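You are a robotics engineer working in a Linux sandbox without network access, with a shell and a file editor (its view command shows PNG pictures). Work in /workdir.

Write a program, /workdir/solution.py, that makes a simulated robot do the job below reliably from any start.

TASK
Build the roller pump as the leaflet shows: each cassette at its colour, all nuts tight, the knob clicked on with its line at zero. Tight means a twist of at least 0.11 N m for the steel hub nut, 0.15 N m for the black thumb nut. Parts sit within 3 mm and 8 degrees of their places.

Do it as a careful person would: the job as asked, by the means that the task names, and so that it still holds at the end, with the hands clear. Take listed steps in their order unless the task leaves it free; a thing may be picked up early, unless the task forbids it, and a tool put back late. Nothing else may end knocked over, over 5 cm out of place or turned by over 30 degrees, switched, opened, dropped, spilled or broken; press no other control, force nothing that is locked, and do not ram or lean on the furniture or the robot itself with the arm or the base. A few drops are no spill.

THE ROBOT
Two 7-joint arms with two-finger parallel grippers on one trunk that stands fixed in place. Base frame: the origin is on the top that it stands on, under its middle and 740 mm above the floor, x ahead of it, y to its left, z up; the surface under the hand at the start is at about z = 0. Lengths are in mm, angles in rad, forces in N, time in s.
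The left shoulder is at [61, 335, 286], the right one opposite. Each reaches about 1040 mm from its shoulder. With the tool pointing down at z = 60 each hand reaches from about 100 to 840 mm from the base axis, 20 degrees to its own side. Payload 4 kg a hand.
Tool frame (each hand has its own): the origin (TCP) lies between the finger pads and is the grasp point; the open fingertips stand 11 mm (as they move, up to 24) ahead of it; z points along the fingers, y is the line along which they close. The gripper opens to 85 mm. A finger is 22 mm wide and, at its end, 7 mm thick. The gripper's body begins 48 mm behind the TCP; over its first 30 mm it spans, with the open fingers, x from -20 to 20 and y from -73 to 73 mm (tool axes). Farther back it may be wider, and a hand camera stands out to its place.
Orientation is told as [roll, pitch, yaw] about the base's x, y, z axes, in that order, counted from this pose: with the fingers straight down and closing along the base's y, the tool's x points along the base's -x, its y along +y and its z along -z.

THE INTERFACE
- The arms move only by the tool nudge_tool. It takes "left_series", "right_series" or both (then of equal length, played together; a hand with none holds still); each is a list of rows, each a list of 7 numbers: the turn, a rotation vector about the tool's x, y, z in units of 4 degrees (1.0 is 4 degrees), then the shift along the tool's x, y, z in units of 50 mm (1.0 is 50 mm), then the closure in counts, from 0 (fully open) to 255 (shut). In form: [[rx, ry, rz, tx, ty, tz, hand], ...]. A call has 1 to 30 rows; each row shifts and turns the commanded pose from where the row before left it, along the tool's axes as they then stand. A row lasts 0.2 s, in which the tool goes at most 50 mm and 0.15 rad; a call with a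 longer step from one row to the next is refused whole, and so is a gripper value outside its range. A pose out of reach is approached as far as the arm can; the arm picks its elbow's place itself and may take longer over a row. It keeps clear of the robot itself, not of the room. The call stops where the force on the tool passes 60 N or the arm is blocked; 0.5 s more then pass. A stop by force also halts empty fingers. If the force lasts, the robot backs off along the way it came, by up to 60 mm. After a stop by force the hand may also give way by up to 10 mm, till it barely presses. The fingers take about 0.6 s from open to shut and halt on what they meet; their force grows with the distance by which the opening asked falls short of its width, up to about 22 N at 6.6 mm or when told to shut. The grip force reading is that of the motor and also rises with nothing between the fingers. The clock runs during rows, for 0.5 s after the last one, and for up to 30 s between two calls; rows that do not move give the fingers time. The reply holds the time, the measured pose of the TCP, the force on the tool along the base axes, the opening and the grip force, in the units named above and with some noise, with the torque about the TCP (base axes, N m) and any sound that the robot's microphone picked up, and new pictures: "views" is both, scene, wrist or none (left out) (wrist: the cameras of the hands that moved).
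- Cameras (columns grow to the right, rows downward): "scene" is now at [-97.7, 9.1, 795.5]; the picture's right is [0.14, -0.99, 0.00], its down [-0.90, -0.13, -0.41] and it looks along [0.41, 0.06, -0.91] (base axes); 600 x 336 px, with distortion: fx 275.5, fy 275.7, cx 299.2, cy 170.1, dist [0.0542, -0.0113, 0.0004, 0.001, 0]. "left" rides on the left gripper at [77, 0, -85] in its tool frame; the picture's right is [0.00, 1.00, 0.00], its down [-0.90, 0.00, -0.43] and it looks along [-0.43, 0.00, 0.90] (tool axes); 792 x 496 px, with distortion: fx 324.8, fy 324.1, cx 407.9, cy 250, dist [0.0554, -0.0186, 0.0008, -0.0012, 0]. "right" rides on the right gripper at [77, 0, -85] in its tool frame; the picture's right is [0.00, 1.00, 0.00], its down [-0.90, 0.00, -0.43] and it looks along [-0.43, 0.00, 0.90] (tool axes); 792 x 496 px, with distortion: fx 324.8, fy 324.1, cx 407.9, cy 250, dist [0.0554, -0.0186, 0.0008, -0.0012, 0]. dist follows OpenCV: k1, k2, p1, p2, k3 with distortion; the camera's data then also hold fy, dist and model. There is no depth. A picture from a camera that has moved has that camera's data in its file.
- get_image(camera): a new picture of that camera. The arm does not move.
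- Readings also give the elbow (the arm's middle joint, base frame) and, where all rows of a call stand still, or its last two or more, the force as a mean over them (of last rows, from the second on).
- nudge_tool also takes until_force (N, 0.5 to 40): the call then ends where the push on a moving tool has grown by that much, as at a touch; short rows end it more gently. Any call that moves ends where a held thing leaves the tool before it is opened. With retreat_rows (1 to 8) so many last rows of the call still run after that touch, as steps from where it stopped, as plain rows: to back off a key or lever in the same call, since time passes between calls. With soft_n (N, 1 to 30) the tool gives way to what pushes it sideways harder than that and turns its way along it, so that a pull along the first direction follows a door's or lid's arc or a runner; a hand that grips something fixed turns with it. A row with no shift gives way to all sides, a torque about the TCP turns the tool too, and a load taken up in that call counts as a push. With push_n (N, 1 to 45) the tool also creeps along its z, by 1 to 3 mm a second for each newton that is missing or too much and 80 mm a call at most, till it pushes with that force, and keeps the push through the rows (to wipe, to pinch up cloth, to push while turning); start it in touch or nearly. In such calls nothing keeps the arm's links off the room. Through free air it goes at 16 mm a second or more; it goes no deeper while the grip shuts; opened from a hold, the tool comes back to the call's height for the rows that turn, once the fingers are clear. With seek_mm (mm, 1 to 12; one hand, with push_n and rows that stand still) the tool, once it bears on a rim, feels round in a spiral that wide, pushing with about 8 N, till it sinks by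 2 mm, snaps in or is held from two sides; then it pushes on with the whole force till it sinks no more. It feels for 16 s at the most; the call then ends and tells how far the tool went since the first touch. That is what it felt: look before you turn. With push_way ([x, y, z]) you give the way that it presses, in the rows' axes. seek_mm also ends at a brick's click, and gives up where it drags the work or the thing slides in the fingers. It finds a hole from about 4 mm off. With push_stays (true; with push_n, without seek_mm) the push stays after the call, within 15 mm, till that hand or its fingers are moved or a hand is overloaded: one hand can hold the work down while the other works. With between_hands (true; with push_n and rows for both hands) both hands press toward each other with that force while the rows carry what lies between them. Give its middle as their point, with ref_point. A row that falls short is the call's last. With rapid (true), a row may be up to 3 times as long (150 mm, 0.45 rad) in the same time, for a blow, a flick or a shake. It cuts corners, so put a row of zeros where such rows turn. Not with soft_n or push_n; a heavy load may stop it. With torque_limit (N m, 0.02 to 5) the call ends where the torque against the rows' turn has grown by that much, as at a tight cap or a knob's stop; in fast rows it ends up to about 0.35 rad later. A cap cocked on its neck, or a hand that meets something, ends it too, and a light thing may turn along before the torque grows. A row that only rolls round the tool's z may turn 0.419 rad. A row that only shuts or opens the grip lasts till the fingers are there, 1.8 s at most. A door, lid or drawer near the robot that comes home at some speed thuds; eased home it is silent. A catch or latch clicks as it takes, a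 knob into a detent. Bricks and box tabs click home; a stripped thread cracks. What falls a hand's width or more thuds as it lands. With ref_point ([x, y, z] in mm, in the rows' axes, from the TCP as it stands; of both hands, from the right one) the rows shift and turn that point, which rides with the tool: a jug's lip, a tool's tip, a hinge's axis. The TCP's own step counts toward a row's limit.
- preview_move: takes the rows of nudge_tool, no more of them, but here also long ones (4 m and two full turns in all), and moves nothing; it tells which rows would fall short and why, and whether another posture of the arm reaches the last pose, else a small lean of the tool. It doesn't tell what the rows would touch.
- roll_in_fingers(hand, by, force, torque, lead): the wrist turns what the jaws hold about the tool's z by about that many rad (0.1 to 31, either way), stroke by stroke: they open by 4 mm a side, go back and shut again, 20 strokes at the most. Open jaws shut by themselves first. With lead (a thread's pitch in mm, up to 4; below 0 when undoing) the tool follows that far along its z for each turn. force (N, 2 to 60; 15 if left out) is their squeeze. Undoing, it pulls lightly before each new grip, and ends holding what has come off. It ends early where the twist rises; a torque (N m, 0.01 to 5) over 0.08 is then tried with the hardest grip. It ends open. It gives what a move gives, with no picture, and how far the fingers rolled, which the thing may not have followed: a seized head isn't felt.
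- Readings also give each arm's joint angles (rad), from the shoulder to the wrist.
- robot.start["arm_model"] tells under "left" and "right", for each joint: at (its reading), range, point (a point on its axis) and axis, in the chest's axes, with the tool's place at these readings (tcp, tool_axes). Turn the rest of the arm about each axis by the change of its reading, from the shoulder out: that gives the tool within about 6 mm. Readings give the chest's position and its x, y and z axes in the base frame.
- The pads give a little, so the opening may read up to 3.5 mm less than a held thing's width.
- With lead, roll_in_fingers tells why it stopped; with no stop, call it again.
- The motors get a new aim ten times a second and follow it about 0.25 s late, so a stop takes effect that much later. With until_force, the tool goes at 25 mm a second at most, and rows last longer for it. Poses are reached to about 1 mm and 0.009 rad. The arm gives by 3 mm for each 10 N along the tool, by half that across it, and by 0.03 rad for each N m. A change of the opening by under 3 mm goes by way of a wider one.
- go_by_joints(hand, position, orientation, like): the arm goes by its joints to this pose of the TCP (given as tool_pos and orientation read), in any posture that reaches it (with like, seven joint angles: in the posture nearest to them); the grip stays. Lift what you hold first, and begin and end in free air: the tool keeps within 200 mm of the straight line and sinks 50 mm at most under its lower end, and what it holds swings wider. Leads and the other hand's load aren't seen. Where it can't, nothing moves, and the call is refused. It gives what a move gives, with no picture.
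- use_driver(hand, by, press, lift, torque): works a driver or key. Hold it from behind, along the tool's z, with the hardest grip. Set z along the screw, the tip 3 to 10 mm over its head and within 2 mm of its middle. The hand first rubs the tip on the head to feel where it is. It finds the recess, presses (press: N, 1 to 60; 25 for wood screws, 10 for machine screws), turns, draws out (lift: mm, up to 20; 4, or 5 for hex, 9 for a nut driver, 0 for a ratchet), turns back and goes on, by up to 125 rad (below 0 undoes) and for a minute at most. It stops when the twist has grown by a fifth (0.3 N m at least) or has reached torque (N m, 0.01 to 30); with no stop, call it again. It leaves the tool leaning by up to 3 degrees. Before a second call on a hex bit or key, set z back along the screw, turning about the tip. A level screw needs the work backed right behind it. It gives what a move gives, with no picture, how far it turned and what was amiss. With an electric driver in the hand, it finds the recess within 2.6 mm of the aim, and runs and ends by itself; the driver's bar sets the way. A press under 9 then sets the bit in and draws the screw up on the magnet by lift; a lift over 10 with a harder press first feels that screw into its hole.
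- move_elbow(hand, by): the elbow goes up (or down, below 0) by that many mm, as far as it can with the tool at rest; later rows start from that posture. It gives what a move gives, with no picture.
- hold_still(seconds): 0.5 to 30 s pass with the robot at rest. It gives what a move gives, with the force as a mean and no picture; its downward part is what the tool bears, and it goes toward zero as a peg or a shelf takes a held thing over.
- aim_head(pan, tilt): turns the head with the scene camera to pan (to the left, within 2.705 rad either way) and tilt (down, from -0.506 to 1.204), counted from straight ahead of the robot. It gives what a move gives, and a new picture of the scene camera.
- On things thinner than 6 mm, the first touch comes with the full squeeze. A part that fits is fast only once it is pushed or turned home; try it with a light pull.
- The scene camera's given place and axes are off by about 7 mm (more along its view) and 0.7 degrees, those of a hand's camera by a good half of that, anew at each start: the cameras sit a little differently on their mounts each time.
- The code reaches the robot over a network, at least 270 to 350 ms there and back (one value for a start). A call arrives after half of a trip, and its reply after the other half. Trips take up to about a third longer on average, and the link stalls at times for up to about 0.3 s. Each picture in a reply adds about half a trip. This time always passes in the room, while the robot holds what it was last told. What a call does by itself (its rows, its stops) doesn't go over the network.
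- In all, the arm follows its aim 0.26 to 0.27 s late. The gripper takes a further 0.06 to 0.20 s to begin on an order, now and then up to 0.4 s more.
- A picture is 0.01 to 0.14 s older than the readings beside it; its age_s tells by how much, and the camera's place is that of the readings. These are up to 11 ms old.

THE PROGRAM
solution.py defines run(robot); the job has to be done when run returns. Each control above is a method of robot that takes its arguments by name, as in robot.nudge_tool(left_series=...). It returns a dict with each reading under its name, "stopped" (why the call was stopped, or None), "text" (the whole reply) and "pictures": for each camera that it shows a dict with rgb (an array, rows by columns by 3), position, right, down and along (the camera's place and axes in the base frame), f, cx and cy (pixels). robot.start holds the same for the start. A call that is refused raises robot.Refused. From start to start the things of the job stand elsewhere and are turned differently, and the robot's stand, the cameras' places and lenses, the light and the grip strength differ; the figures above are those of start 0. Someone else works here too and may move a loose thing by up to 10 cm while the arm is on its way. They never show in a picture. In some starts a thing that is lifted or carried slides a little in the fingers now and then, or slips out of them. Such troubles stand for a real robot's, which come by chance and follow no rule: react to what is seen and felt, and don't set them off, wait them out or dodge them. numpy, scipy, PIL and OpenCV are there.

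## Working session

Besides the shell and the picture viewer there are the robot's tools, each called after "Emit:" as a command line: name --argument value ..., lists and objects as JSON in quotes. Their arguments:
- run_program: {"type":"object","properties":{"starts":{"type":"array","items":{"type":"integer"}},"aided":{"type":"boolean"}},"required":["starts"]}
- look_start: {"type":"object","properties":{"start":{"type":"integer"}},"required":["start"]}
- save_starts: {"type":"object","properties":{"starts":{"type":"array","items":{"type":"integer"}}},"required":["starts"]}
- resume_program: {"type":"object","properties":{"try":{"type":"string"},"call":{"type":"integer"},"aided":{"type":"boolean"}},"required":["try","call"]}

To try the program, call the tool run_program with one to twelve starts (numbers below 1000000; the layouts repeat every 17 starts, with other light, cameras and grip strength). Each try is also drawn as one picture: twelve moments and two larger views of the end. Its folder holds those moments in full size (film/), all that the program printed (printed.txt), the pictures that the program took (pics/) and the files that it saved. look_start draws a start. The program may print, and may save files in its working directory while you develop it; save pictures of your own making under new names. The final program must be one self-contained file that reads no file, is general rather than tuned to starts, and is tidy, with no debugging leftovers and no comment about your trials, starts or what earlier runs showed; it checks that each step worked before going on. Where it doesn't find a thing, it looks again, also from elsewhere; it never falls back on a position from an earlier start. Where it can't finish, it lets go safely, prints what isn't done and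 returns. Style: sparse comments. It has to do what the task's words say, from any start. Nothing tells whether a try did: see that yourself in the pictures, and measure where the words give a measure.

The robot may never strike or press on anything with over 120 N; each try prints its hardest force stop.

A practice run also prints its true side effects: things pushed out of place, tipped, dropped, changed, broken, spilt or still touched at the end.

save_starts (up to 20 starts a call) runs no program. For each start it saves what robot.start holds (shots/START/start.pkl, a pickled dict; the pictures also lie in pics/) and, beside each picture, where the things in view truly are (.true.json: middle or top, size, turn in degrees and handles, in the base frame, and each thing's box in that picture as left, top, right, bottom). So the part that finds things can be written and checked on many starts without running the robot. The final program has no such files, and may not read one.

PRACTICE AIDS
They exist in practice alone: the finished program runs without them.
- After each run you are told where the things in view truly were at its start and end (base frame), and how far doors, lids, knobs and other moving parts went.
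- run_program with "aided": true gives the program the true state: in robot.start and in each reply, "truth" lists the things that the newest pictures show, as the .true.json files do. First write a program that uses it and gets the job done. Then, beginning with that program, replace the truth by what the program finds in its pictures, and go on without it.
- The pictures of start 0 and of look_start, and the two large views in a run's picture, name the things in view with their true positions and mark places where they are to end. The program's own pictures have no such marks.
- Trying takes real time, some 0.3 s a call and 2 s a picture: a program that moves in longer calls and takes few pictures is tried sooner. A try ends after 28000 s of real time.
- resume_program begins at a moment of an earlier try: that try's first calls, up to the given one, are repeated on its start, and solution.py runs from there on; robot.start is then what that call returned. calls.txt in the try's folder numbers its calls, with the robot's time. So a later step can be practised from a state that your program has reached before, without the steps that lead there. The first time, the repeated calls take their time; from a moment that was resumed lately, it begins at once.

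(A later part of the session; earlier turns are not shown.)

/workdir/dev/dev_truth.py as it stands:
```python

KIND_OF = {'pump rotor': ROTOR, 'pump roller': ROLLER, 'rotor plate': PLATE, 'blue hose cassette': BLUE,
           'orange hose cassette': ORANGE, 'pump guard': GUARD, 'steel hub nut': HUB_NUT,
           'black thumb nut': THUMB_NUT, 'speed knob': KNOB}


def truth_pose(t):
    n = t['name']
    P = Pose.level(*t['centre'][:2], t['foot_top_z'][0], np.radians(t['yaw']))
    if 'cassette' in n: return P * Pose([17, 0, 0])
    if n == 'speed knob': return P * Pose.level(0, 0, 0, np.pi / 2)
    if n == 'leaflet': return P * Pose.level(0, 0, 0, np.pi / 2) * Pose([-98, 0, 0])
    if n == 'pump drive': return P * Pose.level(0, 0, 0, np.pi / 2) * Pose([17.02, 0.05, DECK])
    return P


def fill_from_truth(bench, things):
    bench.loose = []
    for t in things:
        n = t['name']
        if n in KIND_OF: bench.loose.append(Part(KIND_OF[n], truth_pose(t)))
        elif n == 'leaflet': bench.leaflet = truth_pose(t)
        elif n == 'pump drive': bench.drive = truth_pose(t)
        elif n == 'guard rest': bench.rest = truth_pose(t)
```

```bash
cd /workdir/dev; ls; wc -l p*.py; cat build.sh
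```

```text
a1.py
a10.py
a11.py
a2.py
a3.py
a4.py
a5.py
a6.py
a7.py
a8.py
a9.py
b1.py
b2.py
b3.py
b4.py
b5.py
b6.py
build.sh
c1.py
cal006.pkl
cal1.py
cal2.py
calcache.pkl
cases.pkl
d1.py
d2.py
d3.py
d4.py
d5.py
data.py
dbg.txt
dev_tail.py
dev_truth.py
ed.py
ex1.py
ex2.py
ex3.py
ex4.py
ex5.py
fk.py
layouts.pkl
lib0.py
lib1.py
m1.py
m2.py
m3.py
m4.py
m5.py
m6.py
m7.py
meas1.py
meas2.py
mock.py
mont.py
moves.pkl
old
old13
old15
old_p6_job.txt
p0_head.py
p1_vision.py
p2_parts.py
p3_arm.py
p4_search.py
p5_plan.py
p6_job.py
prof.py
s1.py
s2.py
s3.py
s4.py
s5.py
s6.py
t_fk.py
t_geo.py
t_geo2.py
t_geo3.py
t_hand.py
t_id.py
t_lie.py
t_link.py
t_link2.py
t_plan.py
t_r.py
t_riv.py
t_stat.py
t_sus.py
t_tab.py
t_tab2.py
t_why.py
v1.py
v2.py
vis0.py
x1.py
x2.py
x3.py
x4.py
x5.py
x6.py
x7.py
x8.py
    95 p0_head.py
   263 p1_vision.py
   319 p2_parts.py
   210 p3_arm.py
   271 p4_search.py
   338 p5_plan.py
   522 p6_job.py
     5 prof.py
  2023 total
#!/bin/bash
# build.sh experiment.py  -> dev solution
cd /workdir/dev
cat $(ls p[0-9]_*.py) dev_truth.py dev_tail.py $1 > ../solution.py
python -m pyflakes ../solution.py 2>/dev/null; python -c "import ast;ast.parse(open('/workdir/solution.py').read())"
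```

```bash
cd /workdir/dev; cat p0*.py p1*.py
```

```text
"""Builds the roller pump in the order of its leaflet."""
from copy import copy
from functools import cached_property
from itertools import accumulate, chain, islice, product

import cv2
import numpy as np
from scipy.spatial import cKDTree
from scipy.spatial.transform import Rotation

TAU = 2 * np.pi
UP = np.array([0.0, 0.0, 1.0])
FLIP = np.diag([-1.0, 1.0, -1.0])
UPPER_ARM, FOREARM, WRIST = 421.0, 314.5, 310.0
CAM_AT = np.array([77.0, 0.0, -85.0])
CAM_TILT = np.radians(25.5)
CAM_AXES = np.array([[0, 1, 0], [-np.cos(CAM_TILT), 0, -np.sin(CAM_TILT)],
                     [-np.sin(CAM_TILT), 0, np.cos(CAM_TILT)]]).T


# ---------------------------------------------------------------- geometry

def norm(v):
    return float(np.linalg.norm(v))


def turn(vector):
    return Rotation.from_rotvec(vector).as_matrix()


def turn_of(matrix):
    axis = (matrix - matrix.T)[[2, 0, 1], [1, 2, 0]] / 2 + [0, 0, 1e-12]
    return axis * np.arctan2(norm(axis), (matrix.trace() - 1) / 2) / norm(axis)


def about_z(angle):
    c, s = np.cos(angle), np.sin(angle)
    return np.array([[c, -s, 0], [s, c, 0], [0, 0, 1.0]])


def wrap(angle, period=TAU):
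    return (angle + period / 2) % period - period / 2


def attitude(yaw, lean=(0.0, 0.0)):
    """Tool axes: fingers down, turned by yaw, then leant about a level axis."""
    return turn([lean[0], lean[1], 0]) @ about_z(yaw) @ FLIP


def yaw_and_lean(axes):
    pivot = np.cross(-UP, axes[:, 2])
    lean = pivot * np.arctan2(norm(pivot), -axes[2, 2]) / max(norm(pivot), 1e-9)
    level = turn(-lean) @ axes @ FLIP
    return np.arctan2(level[1, 0], level[0, 0]), lean[:2]


def tip_reach(width):
    """How far the fingertips stand ahead of the TCP at this opening."""
    return 11.2 + 0.925 * (np.sqrt(57.15 ** 2 - (width / 2 - 4.9) ** 2) - 43.0)


class Pose:
    def __init__(self, pos, axes=None):
        self.pos = np.array(pos, float)
        self.axes = np.eye(3) if axes is None else axes

    @classmethod
    def level(cls, x, y, z, yaw):
        return cls([x, y, z], about_z(yaw))

    @property
    def yaw(self):
        return np.arctan2(self.axes[1, 0], self.axes[0, 0])

    def __mul__(self, other):
        return Pose(self.out(other.pos), self.axes @ other.axes)

    def inverse(self):
        return Pose(-self.axes.T @ self.pos, self.axes.T)

    def out(self, points):
        return np.asarray(points, float) @ self.axes.T + self.pos

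    def into(self, points):
        return (np.asarray(points, float) - self.pos) @ self.axes

    def raised(self, by):
        return Pose(self.pos + by * UP, self.axes)

    def lifted(self, z):
        return self.raised(max(0.0, z - self.pos[2]))

    def backed(self, by):
        return Pose(self.out([0, 0, -by]), self.axes)


# ---------------------------------------------------------------- pictures

def tool_pose(reply, hand):
    angles = reply[hand + '_orientation']
    return Pose(reply[hand + '_tool_pos'], Rotation.from_euler('xyz', angles).as_matrix() @ FLIP)


def camera_mount(error):
    return Pose(CAM_AT + error[:3], CAM_AXES @ turn(error[3:]))


class Camera:
    """A hand camera: its pose in the tool frame, and the bias of its reported axes."""

    def __init__(self):
        self.mount = camera_mount(np.zeros(6))
        self.biases, self.bias = [], np.eye(3)


class View:
    def __init__(self, reply, hand, camera):
        pic = reply['pictures'][hand]
        self.camera, self.width = camera, reply[hand + '_width']
        self.rgb = pic['rgb'].astype(np.float32)
        self.lens = np.array([[pic['f'], 0, pic['cx']], [0, pic['fy'], pic['cy']], [0, 0, 1.0]])
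        self.dist = np.array(pic['dist'], float)
        self.read = tool_pose(reply, hand)
        told = np.array([pic['right'], pic['down'], pic['along']]).T
        self.told = Rotation.from_matrix(told @ CAM_AXES.T).as_matrix()
        if len(camera.biases) < 8:
            camera.biases.append(turn_of(self.read.axes @ self.told.T))
            camera.bias = turn(np.mean(camera.biases, 0))
        self.clear = self.beside_gripper()

    @property
    def tool(self):
        # The camera's reported axes are finer than the tool's orientation reading.
        return Pose(self.read.pos, self.camera.bias @ self.told)

    @property
    def eye(self):
        return self.tool * self.camera.mount

    def pixels(self, q):
        depth = np.maximum(q[..., 2], 1e-3)
        x, y = np.clip(q[..., 0] / depth, -1.6, 1.6), np.clip(q[..., 1] / depth, -1.2, 1.2)
        k1, k2, p1, p2, k3 = self.dist
        r2 = x * x + y * y
        k = 1 + r2 * (k1 + r2 * (k2 + r2 * k3))
        u = x * k + 2 * p1 * x * y + p2 * (r2 + 2 * x * x)
        v = y * k + p1 * (r2 + 2 * y * y) + 2 * p2 * x * y
        return np.stack([u, v], -1) * self.lens.diagonal()[:2] + self.lens[:2, 2]

    def project(self, points):
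        return self.pixels(self.eye.into(points))

    def on_level(self, uv, z):
        flat = cv2.undistortPoints(np.array(uv, float).reshape(-1, 1, 2), self.lens, self.dist)[:, 0]
        eye = self.eye
        rays = np.c_[flat, np.ones(len(flat))] @ eye.axes.T
        return eye.pos + rays * ((z - eye.pos[2]) / np.minimum(rays[:, 2], -1e-3))[:, None]

    def sample(self, uv, image=None):
        image = self.rgb if image is None else image
        grid = np.atleast_3d(uv.reshape(-1, 1, 2) if uv.ndim < 3 else uv).astype(np.float32)
        found = cv2.remap(image, grid, None, cv2.INTER_LINEAR) if grid.size else np.zeros(0)
        return found.reshape(uv.shape[:-1] + image.shape[2:])

    def cover(self, mask, uv):
        hull = cv2.convexHull(np.round(uv).astype(np.int32))
        cv2.fillConvexPoly(mask, hull, 0)

    def beside_gripper(self):
        """1 where the picture shows the room, 0 on the gripper and at the border."""
        mask = np.zeros(self.rgb.shape[:2], np.float32)
        mask[2:-2, 2:-2] = 1
        mount = self.camera.mount
        for box in gripper_boxes(self.width)[:9]:
            self.cover(mask, self.pixels(mount.into(box[:3] + CORNERS * box[3:6])))
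        return mask

    def shows(self, points, screens):
        inside = self.sample(self.project(points), self.clear) > 0.99
        inside[inside] = ~hidden(self.eye.pos, points[inside], screens)
        return inside

    @cached_property
    def tint(self):
        """Log lightness, red over green and blue over green, against the table round about."""
        r, g, b = cv2.split(np.log(cv2.GaussianBlur(self.rgb, (0, 0), 0.8) + 10))
        tint = cv2.merge([(r + g + b) / 3, r - g, b - g])
        small, clear = tint[::4, ::4], self.clear[::4, ::4] > 0
        bluish = small[..., 2] - small[..., 1]
        low, high = np.percentile(bluish[clear], [70, 90])
        table = np.median(small[clear & (bluish >= low) & (bluish <= high)], 0)
        ground = table
        for spread in ([0.6, 0.03, 0.03], [0.15, 0.02, 0.02]):
            weight = (clear * likeness(small, ground, spread))[..., None].astype(np.float32)
            total, count = (np.atleast_3d(cv2.GaussianBlur(a, (0, 0), 10)) for a in (weight * small, weight))
            ground = (total + 0.01 * table) / (count + 0.01)
        return tint - cv2.resize(ground, tint.shape[1::-1])

    @cached_property
    def ridges(self):
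        """The edges' direction as a vector of twice the angle, of length 1 where they are sharp."""
        image = np.log(cv2.GaussianBlur(self.rgb, (0, 0), 0.6) + 25)
        dx, dy = (cv2.Sobel(image, cv2.CV_32F, *order, scale=1 / 8) for order in ((1, 0), (0, 1)))
        xx, yy, xy = ((a * b).mean(2) for a, b in ((dx, dx), (dy, dy), (dx, dy)))
        return cv2.GaussianBlur(cv2.merge([xx - yy, 2 * xy]) / (xx + yy + 0.03 ** 2)[..., None], (0, 0), 0.7)


def likeness(tint, colour, spread):
    return np.exp(-0.5 * (((tint - colour) / spread) ** 2).sum(-1))


CORNERS = np.array([[x, y, z] for x in (-1, 1) for y in (-1, 1) for z in (-1, 1)], float)


def gripper_boxes(width):
    """Middle, half size and padding, in the tool frame, of pads, links, body, wrist and camera."""
    h, tip = width / 2, tip_reach(width)
    fingers = [[0, h + 3.5, tip - 19, 11, 3.8, 19, 0], [0, h + 9, tip - 33, 8, 6, 17, 0],
               [0, h + 15, tip - 48, 19, 14, 12, 1], [0, 0.4 * h + 33, tip - 68, 19, 0.1 * h + 20, 17, 1]]
    rest = [[0, 0, -95, 30, 42, 30, 2], [0, 0, -225, 0, 0, 85, 49], [0, 0, -WRIST, 0, 0, 0, 66],
            [70, 0, -100, 30, 24, 26, 5]]
    return np.array([np.multiply(f, [1, s, 1, 1, 1, 1, 1]) for f in fingers for s in (-1, 1)] + rest)


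def clearance(tool, width, points, load=0.0):
    """Least gap between the hand, with a load of that radius, and the points.

    The table counts too, but its height is known so well that a smaller gap will do.
    """
    boxes = gripper_boxes(width)
    if load:
        boxes = np.vstack([boxes, [0, 0, 20, 0.7 * load, 0.7 * load, 14, 0.3 * load]])
    lows = tool.out(boxes[:, :3])[:, 2] - boxes[:, 3:6] @ np.abs(tool.axes[2]) - boxes[:, 6]
    near = tool.into(points[points[:, 2] > lows.min() - (25 if load else 0.3)])
    near = near[(np.abs(near - [0, 0, -160]) < [140, 110, 250]).all(1)]
    gaps = np.linalg.norm(np.maximum(np.abs(near[:, None] - boxes[:, :3]) - boxes[:, 3:6], 0), axis=2) - boxes[:, 6]
    return min(gaps.min(initial=40.0), 12 * lows[:4].min(), 3 * lows[4:12].min())


def hidden(eye, points, boxes):
    """Which points lie in or behind one of the boxes, each a pose and a half size."""
    behind = np.zeros(len(points), bool)
    for pose, half in boxes:
        start = pose.into(eye)
        rays = pose.into(points) - start + 1e-9
        one, two = (-np.array(half) - start) / rays, (half - start) / rays
        enter, leave = np.minimum(one, two).max(1), np.maximum(one, two).min(1)
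        behind |= (enter < leave) & (leave > 0) & (enter < 1)
    return behind


# An outline is a table with a row for each sample of an edge: point, outward normal,
# tangent, and the change of colour expected along the normal (zero for any).
ANY = np.zeros(3)
LIGHTER = np.ones(3) / np.sqrt(3)


def edge_rows(points, normals, tangents, change):
    return np.hstack([points, *(np.broadcast_to(v, points.shape) for v in (normals, tangents, change))])


def circle(x, y, z, radius, change=ANY, span=(0, TAU), gap=1.5):
    count = max(12, int(radius * (span[1] - span[0]) / gap))
    a = span[0] + (np.arange(count) + 0.5) / count * (span[1] - span[0])
    out = np.c_[np.cos(a), np.sin(a), 0 * a]
    return edge_rows([x, y, z] + radius * out, out, np.cross(UP, out), change)


def line(a, b, change=ANY, gap=1.5):
    """The outward side is on the right, seen from above."""
    a, b = np.array(a, float), np.array(b, float)
    along = (b - a) / norm(b - a)
    t = np.linspace(1.2, norm(b - a) - 1.2, max(2, int(norm(b - a) / gap)))
    return edge_rows(a + t[:, None] * along, np.cross(along, UP), along, change)


def rectangle(x, y, z, half_x, half_y, change=ANY, gap=1.5):
    c = [(x + i * half_x, y + j * half_y, z) for i, j in ((-1, -1), (1, -1), (1, 1), (-1, 1))]
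    return np.vstack([line(c[k], c[(k + 1) % 4], change, gap) for k in range(4)])


def flanks(x, y, low, high, radius, eye, change=ANY, gap=1.5):
    """The two sides of an upright cylinder as they show from eye."""
    to_eye = np.array([eye[0] - x, eye[1] - y, 0])
    away = max(norm(to_eye), radius + 0.1)
    z = np.arange(low, high, gap)[:, None] * UP
    sides = [about_z(s * np.arccos(radius / away)) @ to_eye / away for s in (-1, 1)]
    return np.vstack([edge_rows([x, y, 0] + radius * out + z, out, UP, change) for out in sides])


def edge_pixels(view, pose, outline):
    """Pixels and pixel normals of an outline whose pose is given in the camera's frame."""
    q = pose.out(outline[:, :3])
    uv = view.pixels(q)
    along = view.pixels(q + 0.2 * outline[:, 6:9] @ pose.axes.T) - uv
    out = view.pixels(q + 0.2 * outline[:, 3:6] @ pose.axes.T) - uv
    normal = along[:, ::-1] * [1, -1] / np.maximum(np.linalg.norm(along, axis=1, keepdims=True), 1e-9)
    return uv, normal * np.where((normal * out).sum(1, keepdims=True) < 0, -1, 1)


def edge_strength(view, uv, normal, change, offsets):
    """Relative step of colour across each edge sample, at these offsets in pixels."""
    along = normal[:, ::-1] * [1, -1]
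    spots = uv[:, None] + normal[:, None] * offsets[None, :, None]
    inner, outer = (sum(view.sample(spots + (s * normal + t * along)[:, None]) for t in (-0.7, 0.7)) / 2
                    for s in (-0.9, 0.9))
    step = (outer - inner) / ((outer + inner).mean(-1, keepdims=True) / 2 + 25)
    signed = np.maximum((step * change[:, None]).sum(-1), 0)
    return np.where(change.any(1)[:, None], signed, np.linalg.norm(step, axis=-1))


def find_edges(view, uv, normal, change, reach):
    """Offset in pixels to the best edge near each sample, and its weight."""
    offsets = np.arange(-reach - 0.5, reach + 0.75, 0.5)
    strength = cv2.GaussianBlur(edge_strength(view, uv, normal, change, offsets), (5, 1), 1.0)
    left, mid, right = strength[:, :-2], strength[:, 1:-1], strength[:, 2:]
    peaks = np.where((mid >= left) & (mid > right), mid, 0)
    best = (peaks * np.exp(-0.5 * (offsets[1:-1] / reach) ** 2)).argmax(1)
    l, m, r, height = (a[np.arange(len(uv)), best] for a in (left, mid, right, peaks))
    offset = offsets[best + 1] + 0.25 * np.clip((r - l) / np.maximum(2 * m - l - r, 1e-6), -1, 1)
    return offset, np.clip((height - 0.02) / 0.10, 0, 1)


def fit_outline(views, outline_from, pose_in, start, spread, reaches, first=None):
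    """Fits parameters so that an outline lies on the edges in the views.

    pose_in(x, view) is the outline's pose in the camera's frame; spread says how far
    each parameter is likely to be from its start, and first is a better guess if there
    is one. Returns them and the share of the outline in view that lies on an edge.
    """
    start, spread = np.array(start, float), np.array(spread, float)
    x, share = start.copy() if first is None else first, 0.0
    for reach in reaches:
        rows, misses, weights = [], [], []
        for view in views:
            pose = pose_in(x, view)
            outline = outline_from(pose.inverse().pos)
            outline = outline[view.sample(view.pixels(pose.out(outline[:, :3])), view.clear) > 0.99]
            if len(outline) < 4:
                continue
            uv, normal = edge_pixels(view, pose, outline)
            offset, weight = find_edges(view, uv, normal, outline[:, 9:], reach)
            moved = [view.pixels(pose_in(x + d, view).out(outline[:, :3])) for d in np.diag(spread * 1e-3)]
            rows.append(np.stack([((m - uv) * normal).sum(1) * 1e3 for m in moved], 1))
            misses.append(offset)
            weights.append(weight)
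        if not rows:
            return x, 0.0
        jac, miss, weight = np.vstack(rows), np.concatenate(misses), np.concatenate(weights)
        step = np.zeros(len(x))
        for scale in np.geomspace(reach, max(0.35, reach / 6), 6):
            w = weight / (1 + ((miss - jac @ step) / scale) ** 2) ** 2
            step = np.linalg.solve(jac.T @ (jac * w[:, None]) + np.eye(len(x)),
                                   jac.T @ (w * miss) - (x - start) / spread)
        x = x + step * spread
        share = float(np.mean((np.abs(miss - jac @ step) < 0.9) * np.minimum(1, 2 * weight)))
    return x, share
```

```bash
cd /workdir/dev; cat p2*.py
```

```text
# ---------------------------------------------------------------- parts
# A part's origin is the middle of its underside; a cassette's lies under its stud hole.
# The drive's origin is on its deck at the centre shaft, with x toward the dial's zero.

DECK = 60.2
STUD_Y = 54.0
POST_TOP = 48.6
KNOB_AT = (-66.0, -48.0)
MARKS = [(x, y) for x in (-36.37, 32.63) for y in (61.6, -61.6)]
PINS = 21.2 * np.array([(1, 0), (0, 1), (-1, 0), (0, -1)])
CASSETTE_PLAN = [(-28.5, -26), (12, -26), (12, 26), (-28.5, 26)]


def steps(low, high, gap):
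    return np.linspace(low, high, int(np.ceil((high - low) / gap)) + 1)


def column(x, y, radius, low, high, gap=6.0):
    rings = [(z, radius) for z in steps(low, high, gap)] + [(high, r) for r in np.arange(radius - gap, 0, -gap)]
    return np.vstack([circle(x, y, z, r, gap=gap)[:, :3] for z, r in rings])


def block(xs, ys, zs, gap=6.0):
    grid = np.stack(np.meshgrid(*(steps(*span, gap) for span in (xs, ys, zs)), indexing='ij'), -1)
    shell = np.ones(grid.shape[:3], bool)
    shell[1:-1, 1:-1, 1:-1] = False
    return grid[shell]


def facing(outline, eye):
    return outline[((eye - outline[:, :3]) * outline[:, 3:6]).sum(1) > 0]


def rotor_outline(eye):
    pins = [flanks(x, y, 11, 29, 2.42, eye, gap=1.0) for x, y in PINS]
    return np.vstack([circle(0, 0, 8, 28.05, gap=2.5), circle(0, 0, 27.5, 7.5, gap=0.8),
                      circle(0, 0, 27.5, 4.3, LIGHTER, gap=0.7), *pins])


def roller_outline(eye):
    return np.vstack([circle(0, 0, 17.8, 7.4, gap=0.6), circle(0, 0, 17.2, 2.8, LIGHTER, gap=0.8),
                      flanks(0, 0, 8, 16, 7.4, eye)])


def held_roller_outline(eye):
    return np.vstack([roller_outline(eye), facing(circle(0, 0, 0.2, 7.4, gap=0.5), eye)])


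def filled_rotor_outline(eye, filled):
    """The rotor on its shaft, with rollers on some of its pins."""
    edges = [circle(0, 0, 27.5, 7.5, gap=1.2)]
    for (x, y), roller in zip(PINS, filled):
        edges.append(flanks(x, y, 27.5 if roller else 11, 29.5, 2.42, eye, gap=0.7))
        if roller:
            edges.append(circle(x, y, 26.6, 7.4, gap=1.0))
    return np.vstack(edges)


def plate_outline(eye):
    holes = [circle(x, y, 4.0, 2.9, gap=0.7) for x, y in PINS]
    return np.vstack([circle(0, 0, 4, 28.05), circle(0, 0, 13.8, 11.05), circle(0, 0, 13.9, 4.35, gap=1.0), *holes])


def nut_outline(eye):
    return np.vstack([circle(0, 0, 13.7, 11.95, gap=0.8), circle(0, 0, 14, 3.2, LIGHTER, gap=0.6)])


def knob_outline(eye):
    return np.vstack([circle(0, 0, 17.7, 12, gap=0.9), rectangle(6.5, 0, 18, 5.2, 1.0, -LIGHTER, gap=0.5)])


def cassette_outline(eye):
    top, foot = (np.vstack([line((*a, z), (*b, z)) for a, b in zip(CASSETTE_PLAN, CASSETTE_PLAN[1:])]) for z in (36, 0))
    return np.vstack([top, facing(foot, eye), circle(-54, 0, 36, 35.5, span=(-0.72, 0.72)),
                      circle(0, 0, 36, 3.7, LIGHTER, gap=0.6)])


def guard_outline(eye):
    """Of a clear sheet, the edges that bound it in the picture."""
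    def rim(z):
        holes = [circle(x, 0, z, r) * [1, 1, 1, -1, -1, -1, 1, 1, 1, 1, 1, 1] for x, r in
                 ((0, 15), (-STUD_Y, 4), (STUD_Y, 4))]
        return np.vstack([rectangle(0, 0, z, 68, 25), *holes])
    top, foot = rim(6), rim(0)
    near = ((eye - top[:, :3]) * top[:, 3:6]).sum(1) > 0
    return np.vstack([top[~near], foot[near]])


def turned_solid(cylinders, *marks):
    """The outline, from any side, of upright cylinders (x, y, radius, low, high) with marks on their ends."""
    rims = np.vstack([*marks, *(circle(x, y, z, r, gap=0.5 + r / 20) for x, y, r, *ends in cylinders for z in ends)])

    def outline(eye):
        edges = np.vstack([rims, *(flanks(x, y, low + 0.5, high, r, eye, gap=1.0) for x, y, r, low, high in cylinders)])
        rays, shown = edges[:, :3] - eye + 1e-9, np.ones(len(edges), bool)
        for x, y, radius, low, high in cylinders:
            ends = np.sort(([low + 0.2, high - 0.2] - eye[2]) / rays[:, 2:], axis=1)
            nearest = -rays[:, :2] @ (eye[:2] - [x, y]) / (rays[:, :2] ** 2).sum(1)
            t = np.clip(nearest, ends[:, 0], np.minimum(ends[:, 1], 1))
            shown &= (ends[:, 0] > 1) | (np.linalg.norm(eye[:2] - [x, y] + t[:, None] * rays[:, :2], axis=1) > radius - 0.2)
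        return edges[shown]
    return outline


def bores(radius, *heights, places=((0, 0),)):
    return np.vstack([circle(x, y, z, radius, gap=0.65) for x, y in places for z in heights])


CASSETTE_EDGES = np.vstack([*(line((*a, z), (*b, z)) for a, b in zip(CASSETTE_PLAN, CASSETTE_PLAN[1:]) for z in (0, 36)),
                            *(circle(-54, 0, z, 35.5, span=(-0.72, 0.72)) for z in (0, 36)),
                            *(edge_rows(np.linspace((*c, 1), (*c, 35), 24), [*np.sign(c), 0], UP, ANY) for c in CASSETTE_PLAN),
                            bores(3.7, 0, 36), bores(3, 0, places=((0, -16), (0, 16)))])


def cassette_solid(eye):
    boxes = [(Pose([-3.3, 0, 18]), [15, 25.7, 17.7]), *((Pose([-22, y, 18]), [5, 2, 17.7]) for y in (-23.7, 23.7))]
    return CASSETTE_EDGES[~hidden(eye, CASSETTE_EDGES[:, :3], boxes)]


MARK_OUTLINE = np.vstack([rectangle(x, y, 0, 3.6, 10.7, [1, 0, 0] if y > 0 else [0, 0, 1], 1.0) for x, y in MARKS])


# Tint against the table; its spread; height, radius and added half length of the face that shows it;
# the least match of the outline that counts as the part.
LOOKS = {'blue cassette': ([-0.45, -0.3, 0.44], [0.35, 0.2, 0.17], (30, 24, 0), 0.52),
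         'orange cassette': ([-0.4, 0.58, -0.6], [0.35, 0.18, 0.24], (30, 24, 0), 0.52),
         'plate': ([-1.0, 1.1, -0.2], [0.45, 0.35, 0.15], (4, 25, 0), 0.45),
         'guard': ([-0.36, -0.025, 0.0], [0.18, 0.035, 0.03], (6, 25, 45), 0.45),
         'rotor': ([-0.1, 0.055, -0.05], [0.4, 0.035, 0.035], (8, 25, 0), 0.27),
         'knob': ([-0.67, -0.26, -0.27], [0.25, 0.1, 0.1], (18, 11, 0), 0.42),
         'thumb nut': ([-0.9, 0.04, -0.03], [0.25, 0.07, 0.07], (14, 11, 0), 0.48),
         'roller': ([0.2, 0.065, -0.07], [0.18, 0.04, 0.04], (16, 6.5, 0), 0.42),
         'hub nut': ([0.0, 0.06, -0.06], [0.4, 0.035, 0.035], (14, 11, 0), 0.36)}


ENDS, ACROSS, AROUND = (0, np.pi), (np.pi / 2, -np.pi / 2), np.radians(np.arange(0, 360, 15))
NOTHING = np.zeros((0, 3))


class Grip:
    """Jaws across width at x, their tips this high over the part's underside, at these turns."""

    def __init__(self, width, tips, turns=AROUND, x=0.0):
        self.width, self.tips, self.turns, self.x = width, tips, turns, x

    def tool(self, turned, lean=0.0):
        """The tool's pose in the part's frame."""
        axes = attitude(turned) @ turn([0, lean, 0])
        height = self.tips + 7 * np.cos(lean) + 11 * abs(np.sin(lean))
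        return Pose([self.x, 0, height], axes).backed(tip_reach(self.width) - 7)


class Shape:
    """What a part looks like and takes up as it rests on a level surface.

    outline serves to place it, solid to tell how it lies; period is the turn after
    which it looks the same, 0 for a round one.
    """
    yaws = [0.0]

    def __init__(self, upright, outline, solid, body, period):
        self.upright, self.outline, self.solid, self.body, self.period = upright, outline, solid, body, period
        self.height, self.middle = body[:, 2].max(), (body.min(0) + body.max(0)) / 2
        self.radius = np.linalg.norm(body[:, :2], axis=1).max()
        self.top = outline(1e4 * UP)[::6, :3]

    def landing(self, turned, about=(0, -1, 0)):
        """Its pose on the table once it has been turned by that much about a level axis."""
        axes = turn(np.multiply(turned, about))
        return Pose(-(self.body @ axes[2]).min() * UP, axes)


class Kind(Shape):
    """A part that stands upright; waist is the width and the span of height at which it is widest."""

    def __init__(self, name, outline, solid, body, period, grips, waist, tipped, rest=0.0):
        super().__init__(self, outline, solid, body, period)
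        self.name, self.grips, self.waist, self.rest = name, grips, waist, rest
        self.colour, self.spread, (self.face_z, self.face_radius, self.face_length), self.sure = LOOKS[name]
        self.face = circle(0, 0, self.face_z, (0.8 if self.face_length else 0.55) * self.face_radius)[:, :3]
        self.lies = [self, *(Lie(self, *way) for way in tipped)]

    def coloured(self, tint):
        """How well a tint fits the part, in the light or in some thing's shade."""
        return np.maximum(likeness(tint, self.colour, self.spread), 0.5 * likeness(tint + [0.4, 0, 0], self.colour, self.spread))


class Lie(Shape):
    """A part that has tipped over about y; rightings are the turns back after which it comes to rest better."""
    sure = 0.22

    def __init__(self, kind, tilt, spin, rightings):
        axes = turn([0, np.radians(tilt), 0]) @ about_z(np.radians(spin))
        middle = axes @ kind.middle
        inner = Pose([-middle[0], -middle[1], -(kind.body @ axes[2]).min()], axes)

        def solid(eye):
            edges = kind.solid(inner.into(eye))
            return np.hstack([inner.out(edges[:, :3]), edges[:, 3:6] @ axes.T, edges[:, 6:9] @ axes.T, edges[:, 9:]])

        super().__init__(kind, solid, solid, inner.out(kind.body), TAU)
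        self.name, self.face, self.rightings = kind.name, inner.out(kind.face), np.radians(rightings)
        self.width, low, high = kind.waist
        self.waist = inner.out(steps(low, high, 1)[:, None] * UP)
        x, _, z = self.waist.mean(0)
        self.grips = [Grip(self.width, max(1.5, z - 9), ACROSS if spin == 90 else ENDS, x)]
        for turned in AROUND[2:12:2]:
            width = np.ptp(self.body @ about_z(turned)[:, 1])
            self.grips += [Grip(width, max(1.5, self.height / 2 - 9), (turned, turned + np.pi))] * bool(width < 68)
        self.grips = [grip for grip in self.grips if self.spares(grip.tool(grip.turns[0]), grip.width)]
        if tilt == 180 and kind.solid is not cassette_solid:
            self.period, self.yaws = kind.period % TAU, AROUND

    def spares(self, tool, width):
        """Whether the hand can close at this pose with only its pads on the part."""
        return all(clearance(tool.backed(back), width + 6, self.body) > 0.5 for back in (0, 15, 30))

    @cached_property
    def righting_grasps(self):
        """Ways to take it and put it down turned, as (worth, the tool in its frame, the turn)."""
        ways = []
        for turned, lean in product(ENDS, np.radians(range(-72, 73, 9))):
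            tools = [Grip(self.width, tips, x=x).tool(turned, lean)
                     for tips in np.arange(1.5, self.height, 3) for x in self.waist[:, 0].mean() + np.arange(-20, 21, 2)]
            held = [(np.abs(tool.into(self.waist) - [0, 0, tip_reach(self.width) - 12]) < 11.5)[:, ::2].all(1) for tool in tools]
            options = [(min(12, pad.sum()) - 0.2 * abs(tool.into(self.waist[pad])[:, 0].mean()) - 2 * rank, tool, by)
                       for tool, pad in zip(tools, held) if pad.sum() > min(4, len(pad) - 2)
                       for rank, by in enumerate(self.rightings)]
            for worth, tool, by in sorted(options, key=lambda option: -option[0]):
                if (all(clearance(pose, self.width, NOTHING) > 10 for pose in (self.landing(by) * tool, tool))
                        and self.spares(tool, self.width)):
                    ways.append((worth, tool, by))
                    break
        return ways


NUT_SOLID = turned_solid([(0, 0, 7, 0, 5), (0, 0, 12.1, 5, 14)], bores(3.3, 0, 14))
NUT_BODY = np.vstack([column(0, 0, 7, 0, 5), column(0, 0, 12.3, 5, 14)])
NUT_LIES = [(42, 0, (42, 32)), (90, 0, (90, 80, 70)), (180, 0, (90, 84, 78))]
CASSETTE_BODY = np.vstack([block((-28.5, 12), (-26, 26), (0, 36)), block((-39, -28), (26, 46), (14, 22)),
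                           block((-39, -28), (-46, -26), (14, 22))])
HUB_NUT, THUMB_NUT = (Kind(name, nut_outline, NUT_SOLID, NUT_BODY, 0, [Grip(24, 3)], (24, 5, 14), NUT_LIES)
                      for name in ('hub nut', 'thumb nut'))
BLUE, ORANGE = (Kind(colour + ' cassette', cassette_outline, cassette_solid, CASSETTE_BODY, TAU,
                     [Grip(52, 14, ENDS, -3), Grip(32, 23, ACROSS, -4)], (52, 0, 36),
                     [(90, 0, (90, 80, 70)), (180, 0, (90, 80, 70))]) for colour in ('blue', 'orange'))
ROTOR = Kind('rotor', rotor_outline,
             turned_solid([(0, 0, 28, 0, 8), (0, 0, 7.5, 8, 27.5), *((x, y, 2.42, 8, 31) for x, y in PINS)],
                          bores(4.3, 27.5), rectangle(0, 0, 0, 4.3, 4.3, gap=0.7)),
             np.vstack([column(0, 0, 28, 0, 8), column(0, 0, 7.5, 8, 27.5), *(column(x, y, 2.5, 8, 32) for x, y in PINS)]),
             TAU / 4, [Grip(56, 1.5, np.radians([a + d for a in (45, 135, 225, 315) for d in (-15, 0, 15)]))],
             (56, 0, 8), [(101, 0, (101, 85, 70)), (115, 45, (100, 85, 70)), (180, 0, (100, 85, 70))])
ROLLER = Kind('roller', roller_outline, turned_solid([(0, 0, 7.4, 0, 18)], bores(3.2, 0, 18)),
              column(0, 0, 7.4, 0, 18), 0, [Grip(14.7, 5)], (14.7, 0, 18), [(90, 0, (90, 80, 70))])
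PLATE = Kind('plate', plate_outline,
             turned_solid([(0, 0, 28, 0, 4), (0, 0, 11, 4, 14)], bores(4.3, 0, 14), bores(2.9, 0, 4, places=PINS)),
             np.vstack([column(0, 0, 28, 0, 4), column(0, 0, 11, 4, 14)]),
             TAU / 4, [Grip(22, 6.8)], (56, 0, 4), [(180, 0, (116, 110, 105))])
KNOB = Kind('knob', knob_outline, turned_solid([(0, 0, 12.9, 0, 17.5)], bores(3.5, 0)), column(0, 0, 13, 0, 18),
            TAU, [Grip(26, 4)], (26, 0, 17), [(90, 0, (90, 77, 65)), (180, 0, (90, 80, 70))])
GUARD = Kind('guard', guard_outline, guard_outline, block((-68, 68), (-25, 25), (0, 6)), np.pi,
             [Grip(50, -2, ENDS), *(Grip(50, 1.3, ENDS, x) for x in (0, -20, 20, -40, 40, -55, 55))], (50, 0, 6), [], rest=13)
KINDS = [BLUE, ORANGE, PLATE, GUARD, ROTOR, KNOB, THUMB_NUT, ROLLER, HUB_NUT]
LOOK_ALIKES = [THUMB_NUT, ROLLER, HUB_NUT]

DRIVE_BODY = np.vstack([block((-92, 58), (-80, 80), (-DECK, 0), 8), column(0, 0, 4, 0, POST_TOP),
                        column(0, STUD_Y, 3, 0, POST_TOP), column(0, -STUD_Y, 3, 0, POST_TOP),
                        column(*KNOB_AT, 3, 0, 14)])
REST_BODY = np.vstack([block((-42, 42), (-22, 22), (0, 3)), *(block((x, x + 9), (-22, 22), (0, 13)) for x in (-42, 33))])
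TRUNK_BODY = np.vstack([column(0, 0, 52, 0, 45, 10), block((-100, 82), (-26, 26), (85, 124), 10),
                        block((-80, 15), (-24, 24), (45, 700), 16)])


def leaflet_body():
    """A board that leans back on a prop; the origin is the middle of its foot."""
    body = block((-3, 196), (-216, 216), (0, 268), 12)
    body[:, 0] += (1 - body[:, 0] / 196) * body[:, 2] * np.tan(np.pi / 6)
    return body


def walls(table):
    """Where walls may stand: behind the table, and a little way from its ends."""
    (near, right), (far, left) = table + [[0, -50], [0, 50]]
    sides = [((far, far), (right, left)), ((near, far), (right, right)), ((near, far), (left, left))]
    return np.vstack([block(xs, ys, (0, 800), 25) for xs, ys in sides])


LEAFLET_BODY = leaflet_body()
UNSEEN_BODY = block((100, 700), (-600, 600), (265, 265), 30)


class Part:
    def __init__(self, kind, pose):
        self.kind, self.pose = kind, pose

    @property
    def points(self):
        return self.pose.out(self.kind.body)


class Seat:
    """Where a part goes on the drive, and how far over that it first meets its post."""

    def __init__(self, kind, x, y, z, yaw, entry, torque=None):
        self.kind, self.pose, self.entry, self.torque = kind, Pose.level(x, y, z, yaw), entry, torque
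        self.filled = False


def leaflet_steps():
    return [[Seat(ROTOR, 0, 0, 0.6, 0, POST_TOP - 0.6)],
            [Seat(ROLLER, x, y, 9.4, 0, 23.4) for x, y in PINS],
            [Seat(PLATE, 0, 0, 28.2, 0, POST_TOP - 28.2)],
            [Seat(HUB_NUT, 0, 0, 42.2, 0, POST_TOP - 42.2, torque=0.17)],
            [Seat(BLUE, 0, STUD_Y, 0, np.pi / 2, POST_TOP), Seat(ORANGE, 0, -STUD_Y, 0, -np.pi / 2, POST_TOP)],
            [Seat(GUARD, 0, 0, 36, np.pi / 2, 19)],
            [Seat(THUMB_NUT, 0, y, 42, 0, POST_TOP - 42, torque=0.22) for y in (STUD_Y, -STUD_Y)],
            [Seat(KNOB, *KNOB_AT, 1, 0, 13)]]
```

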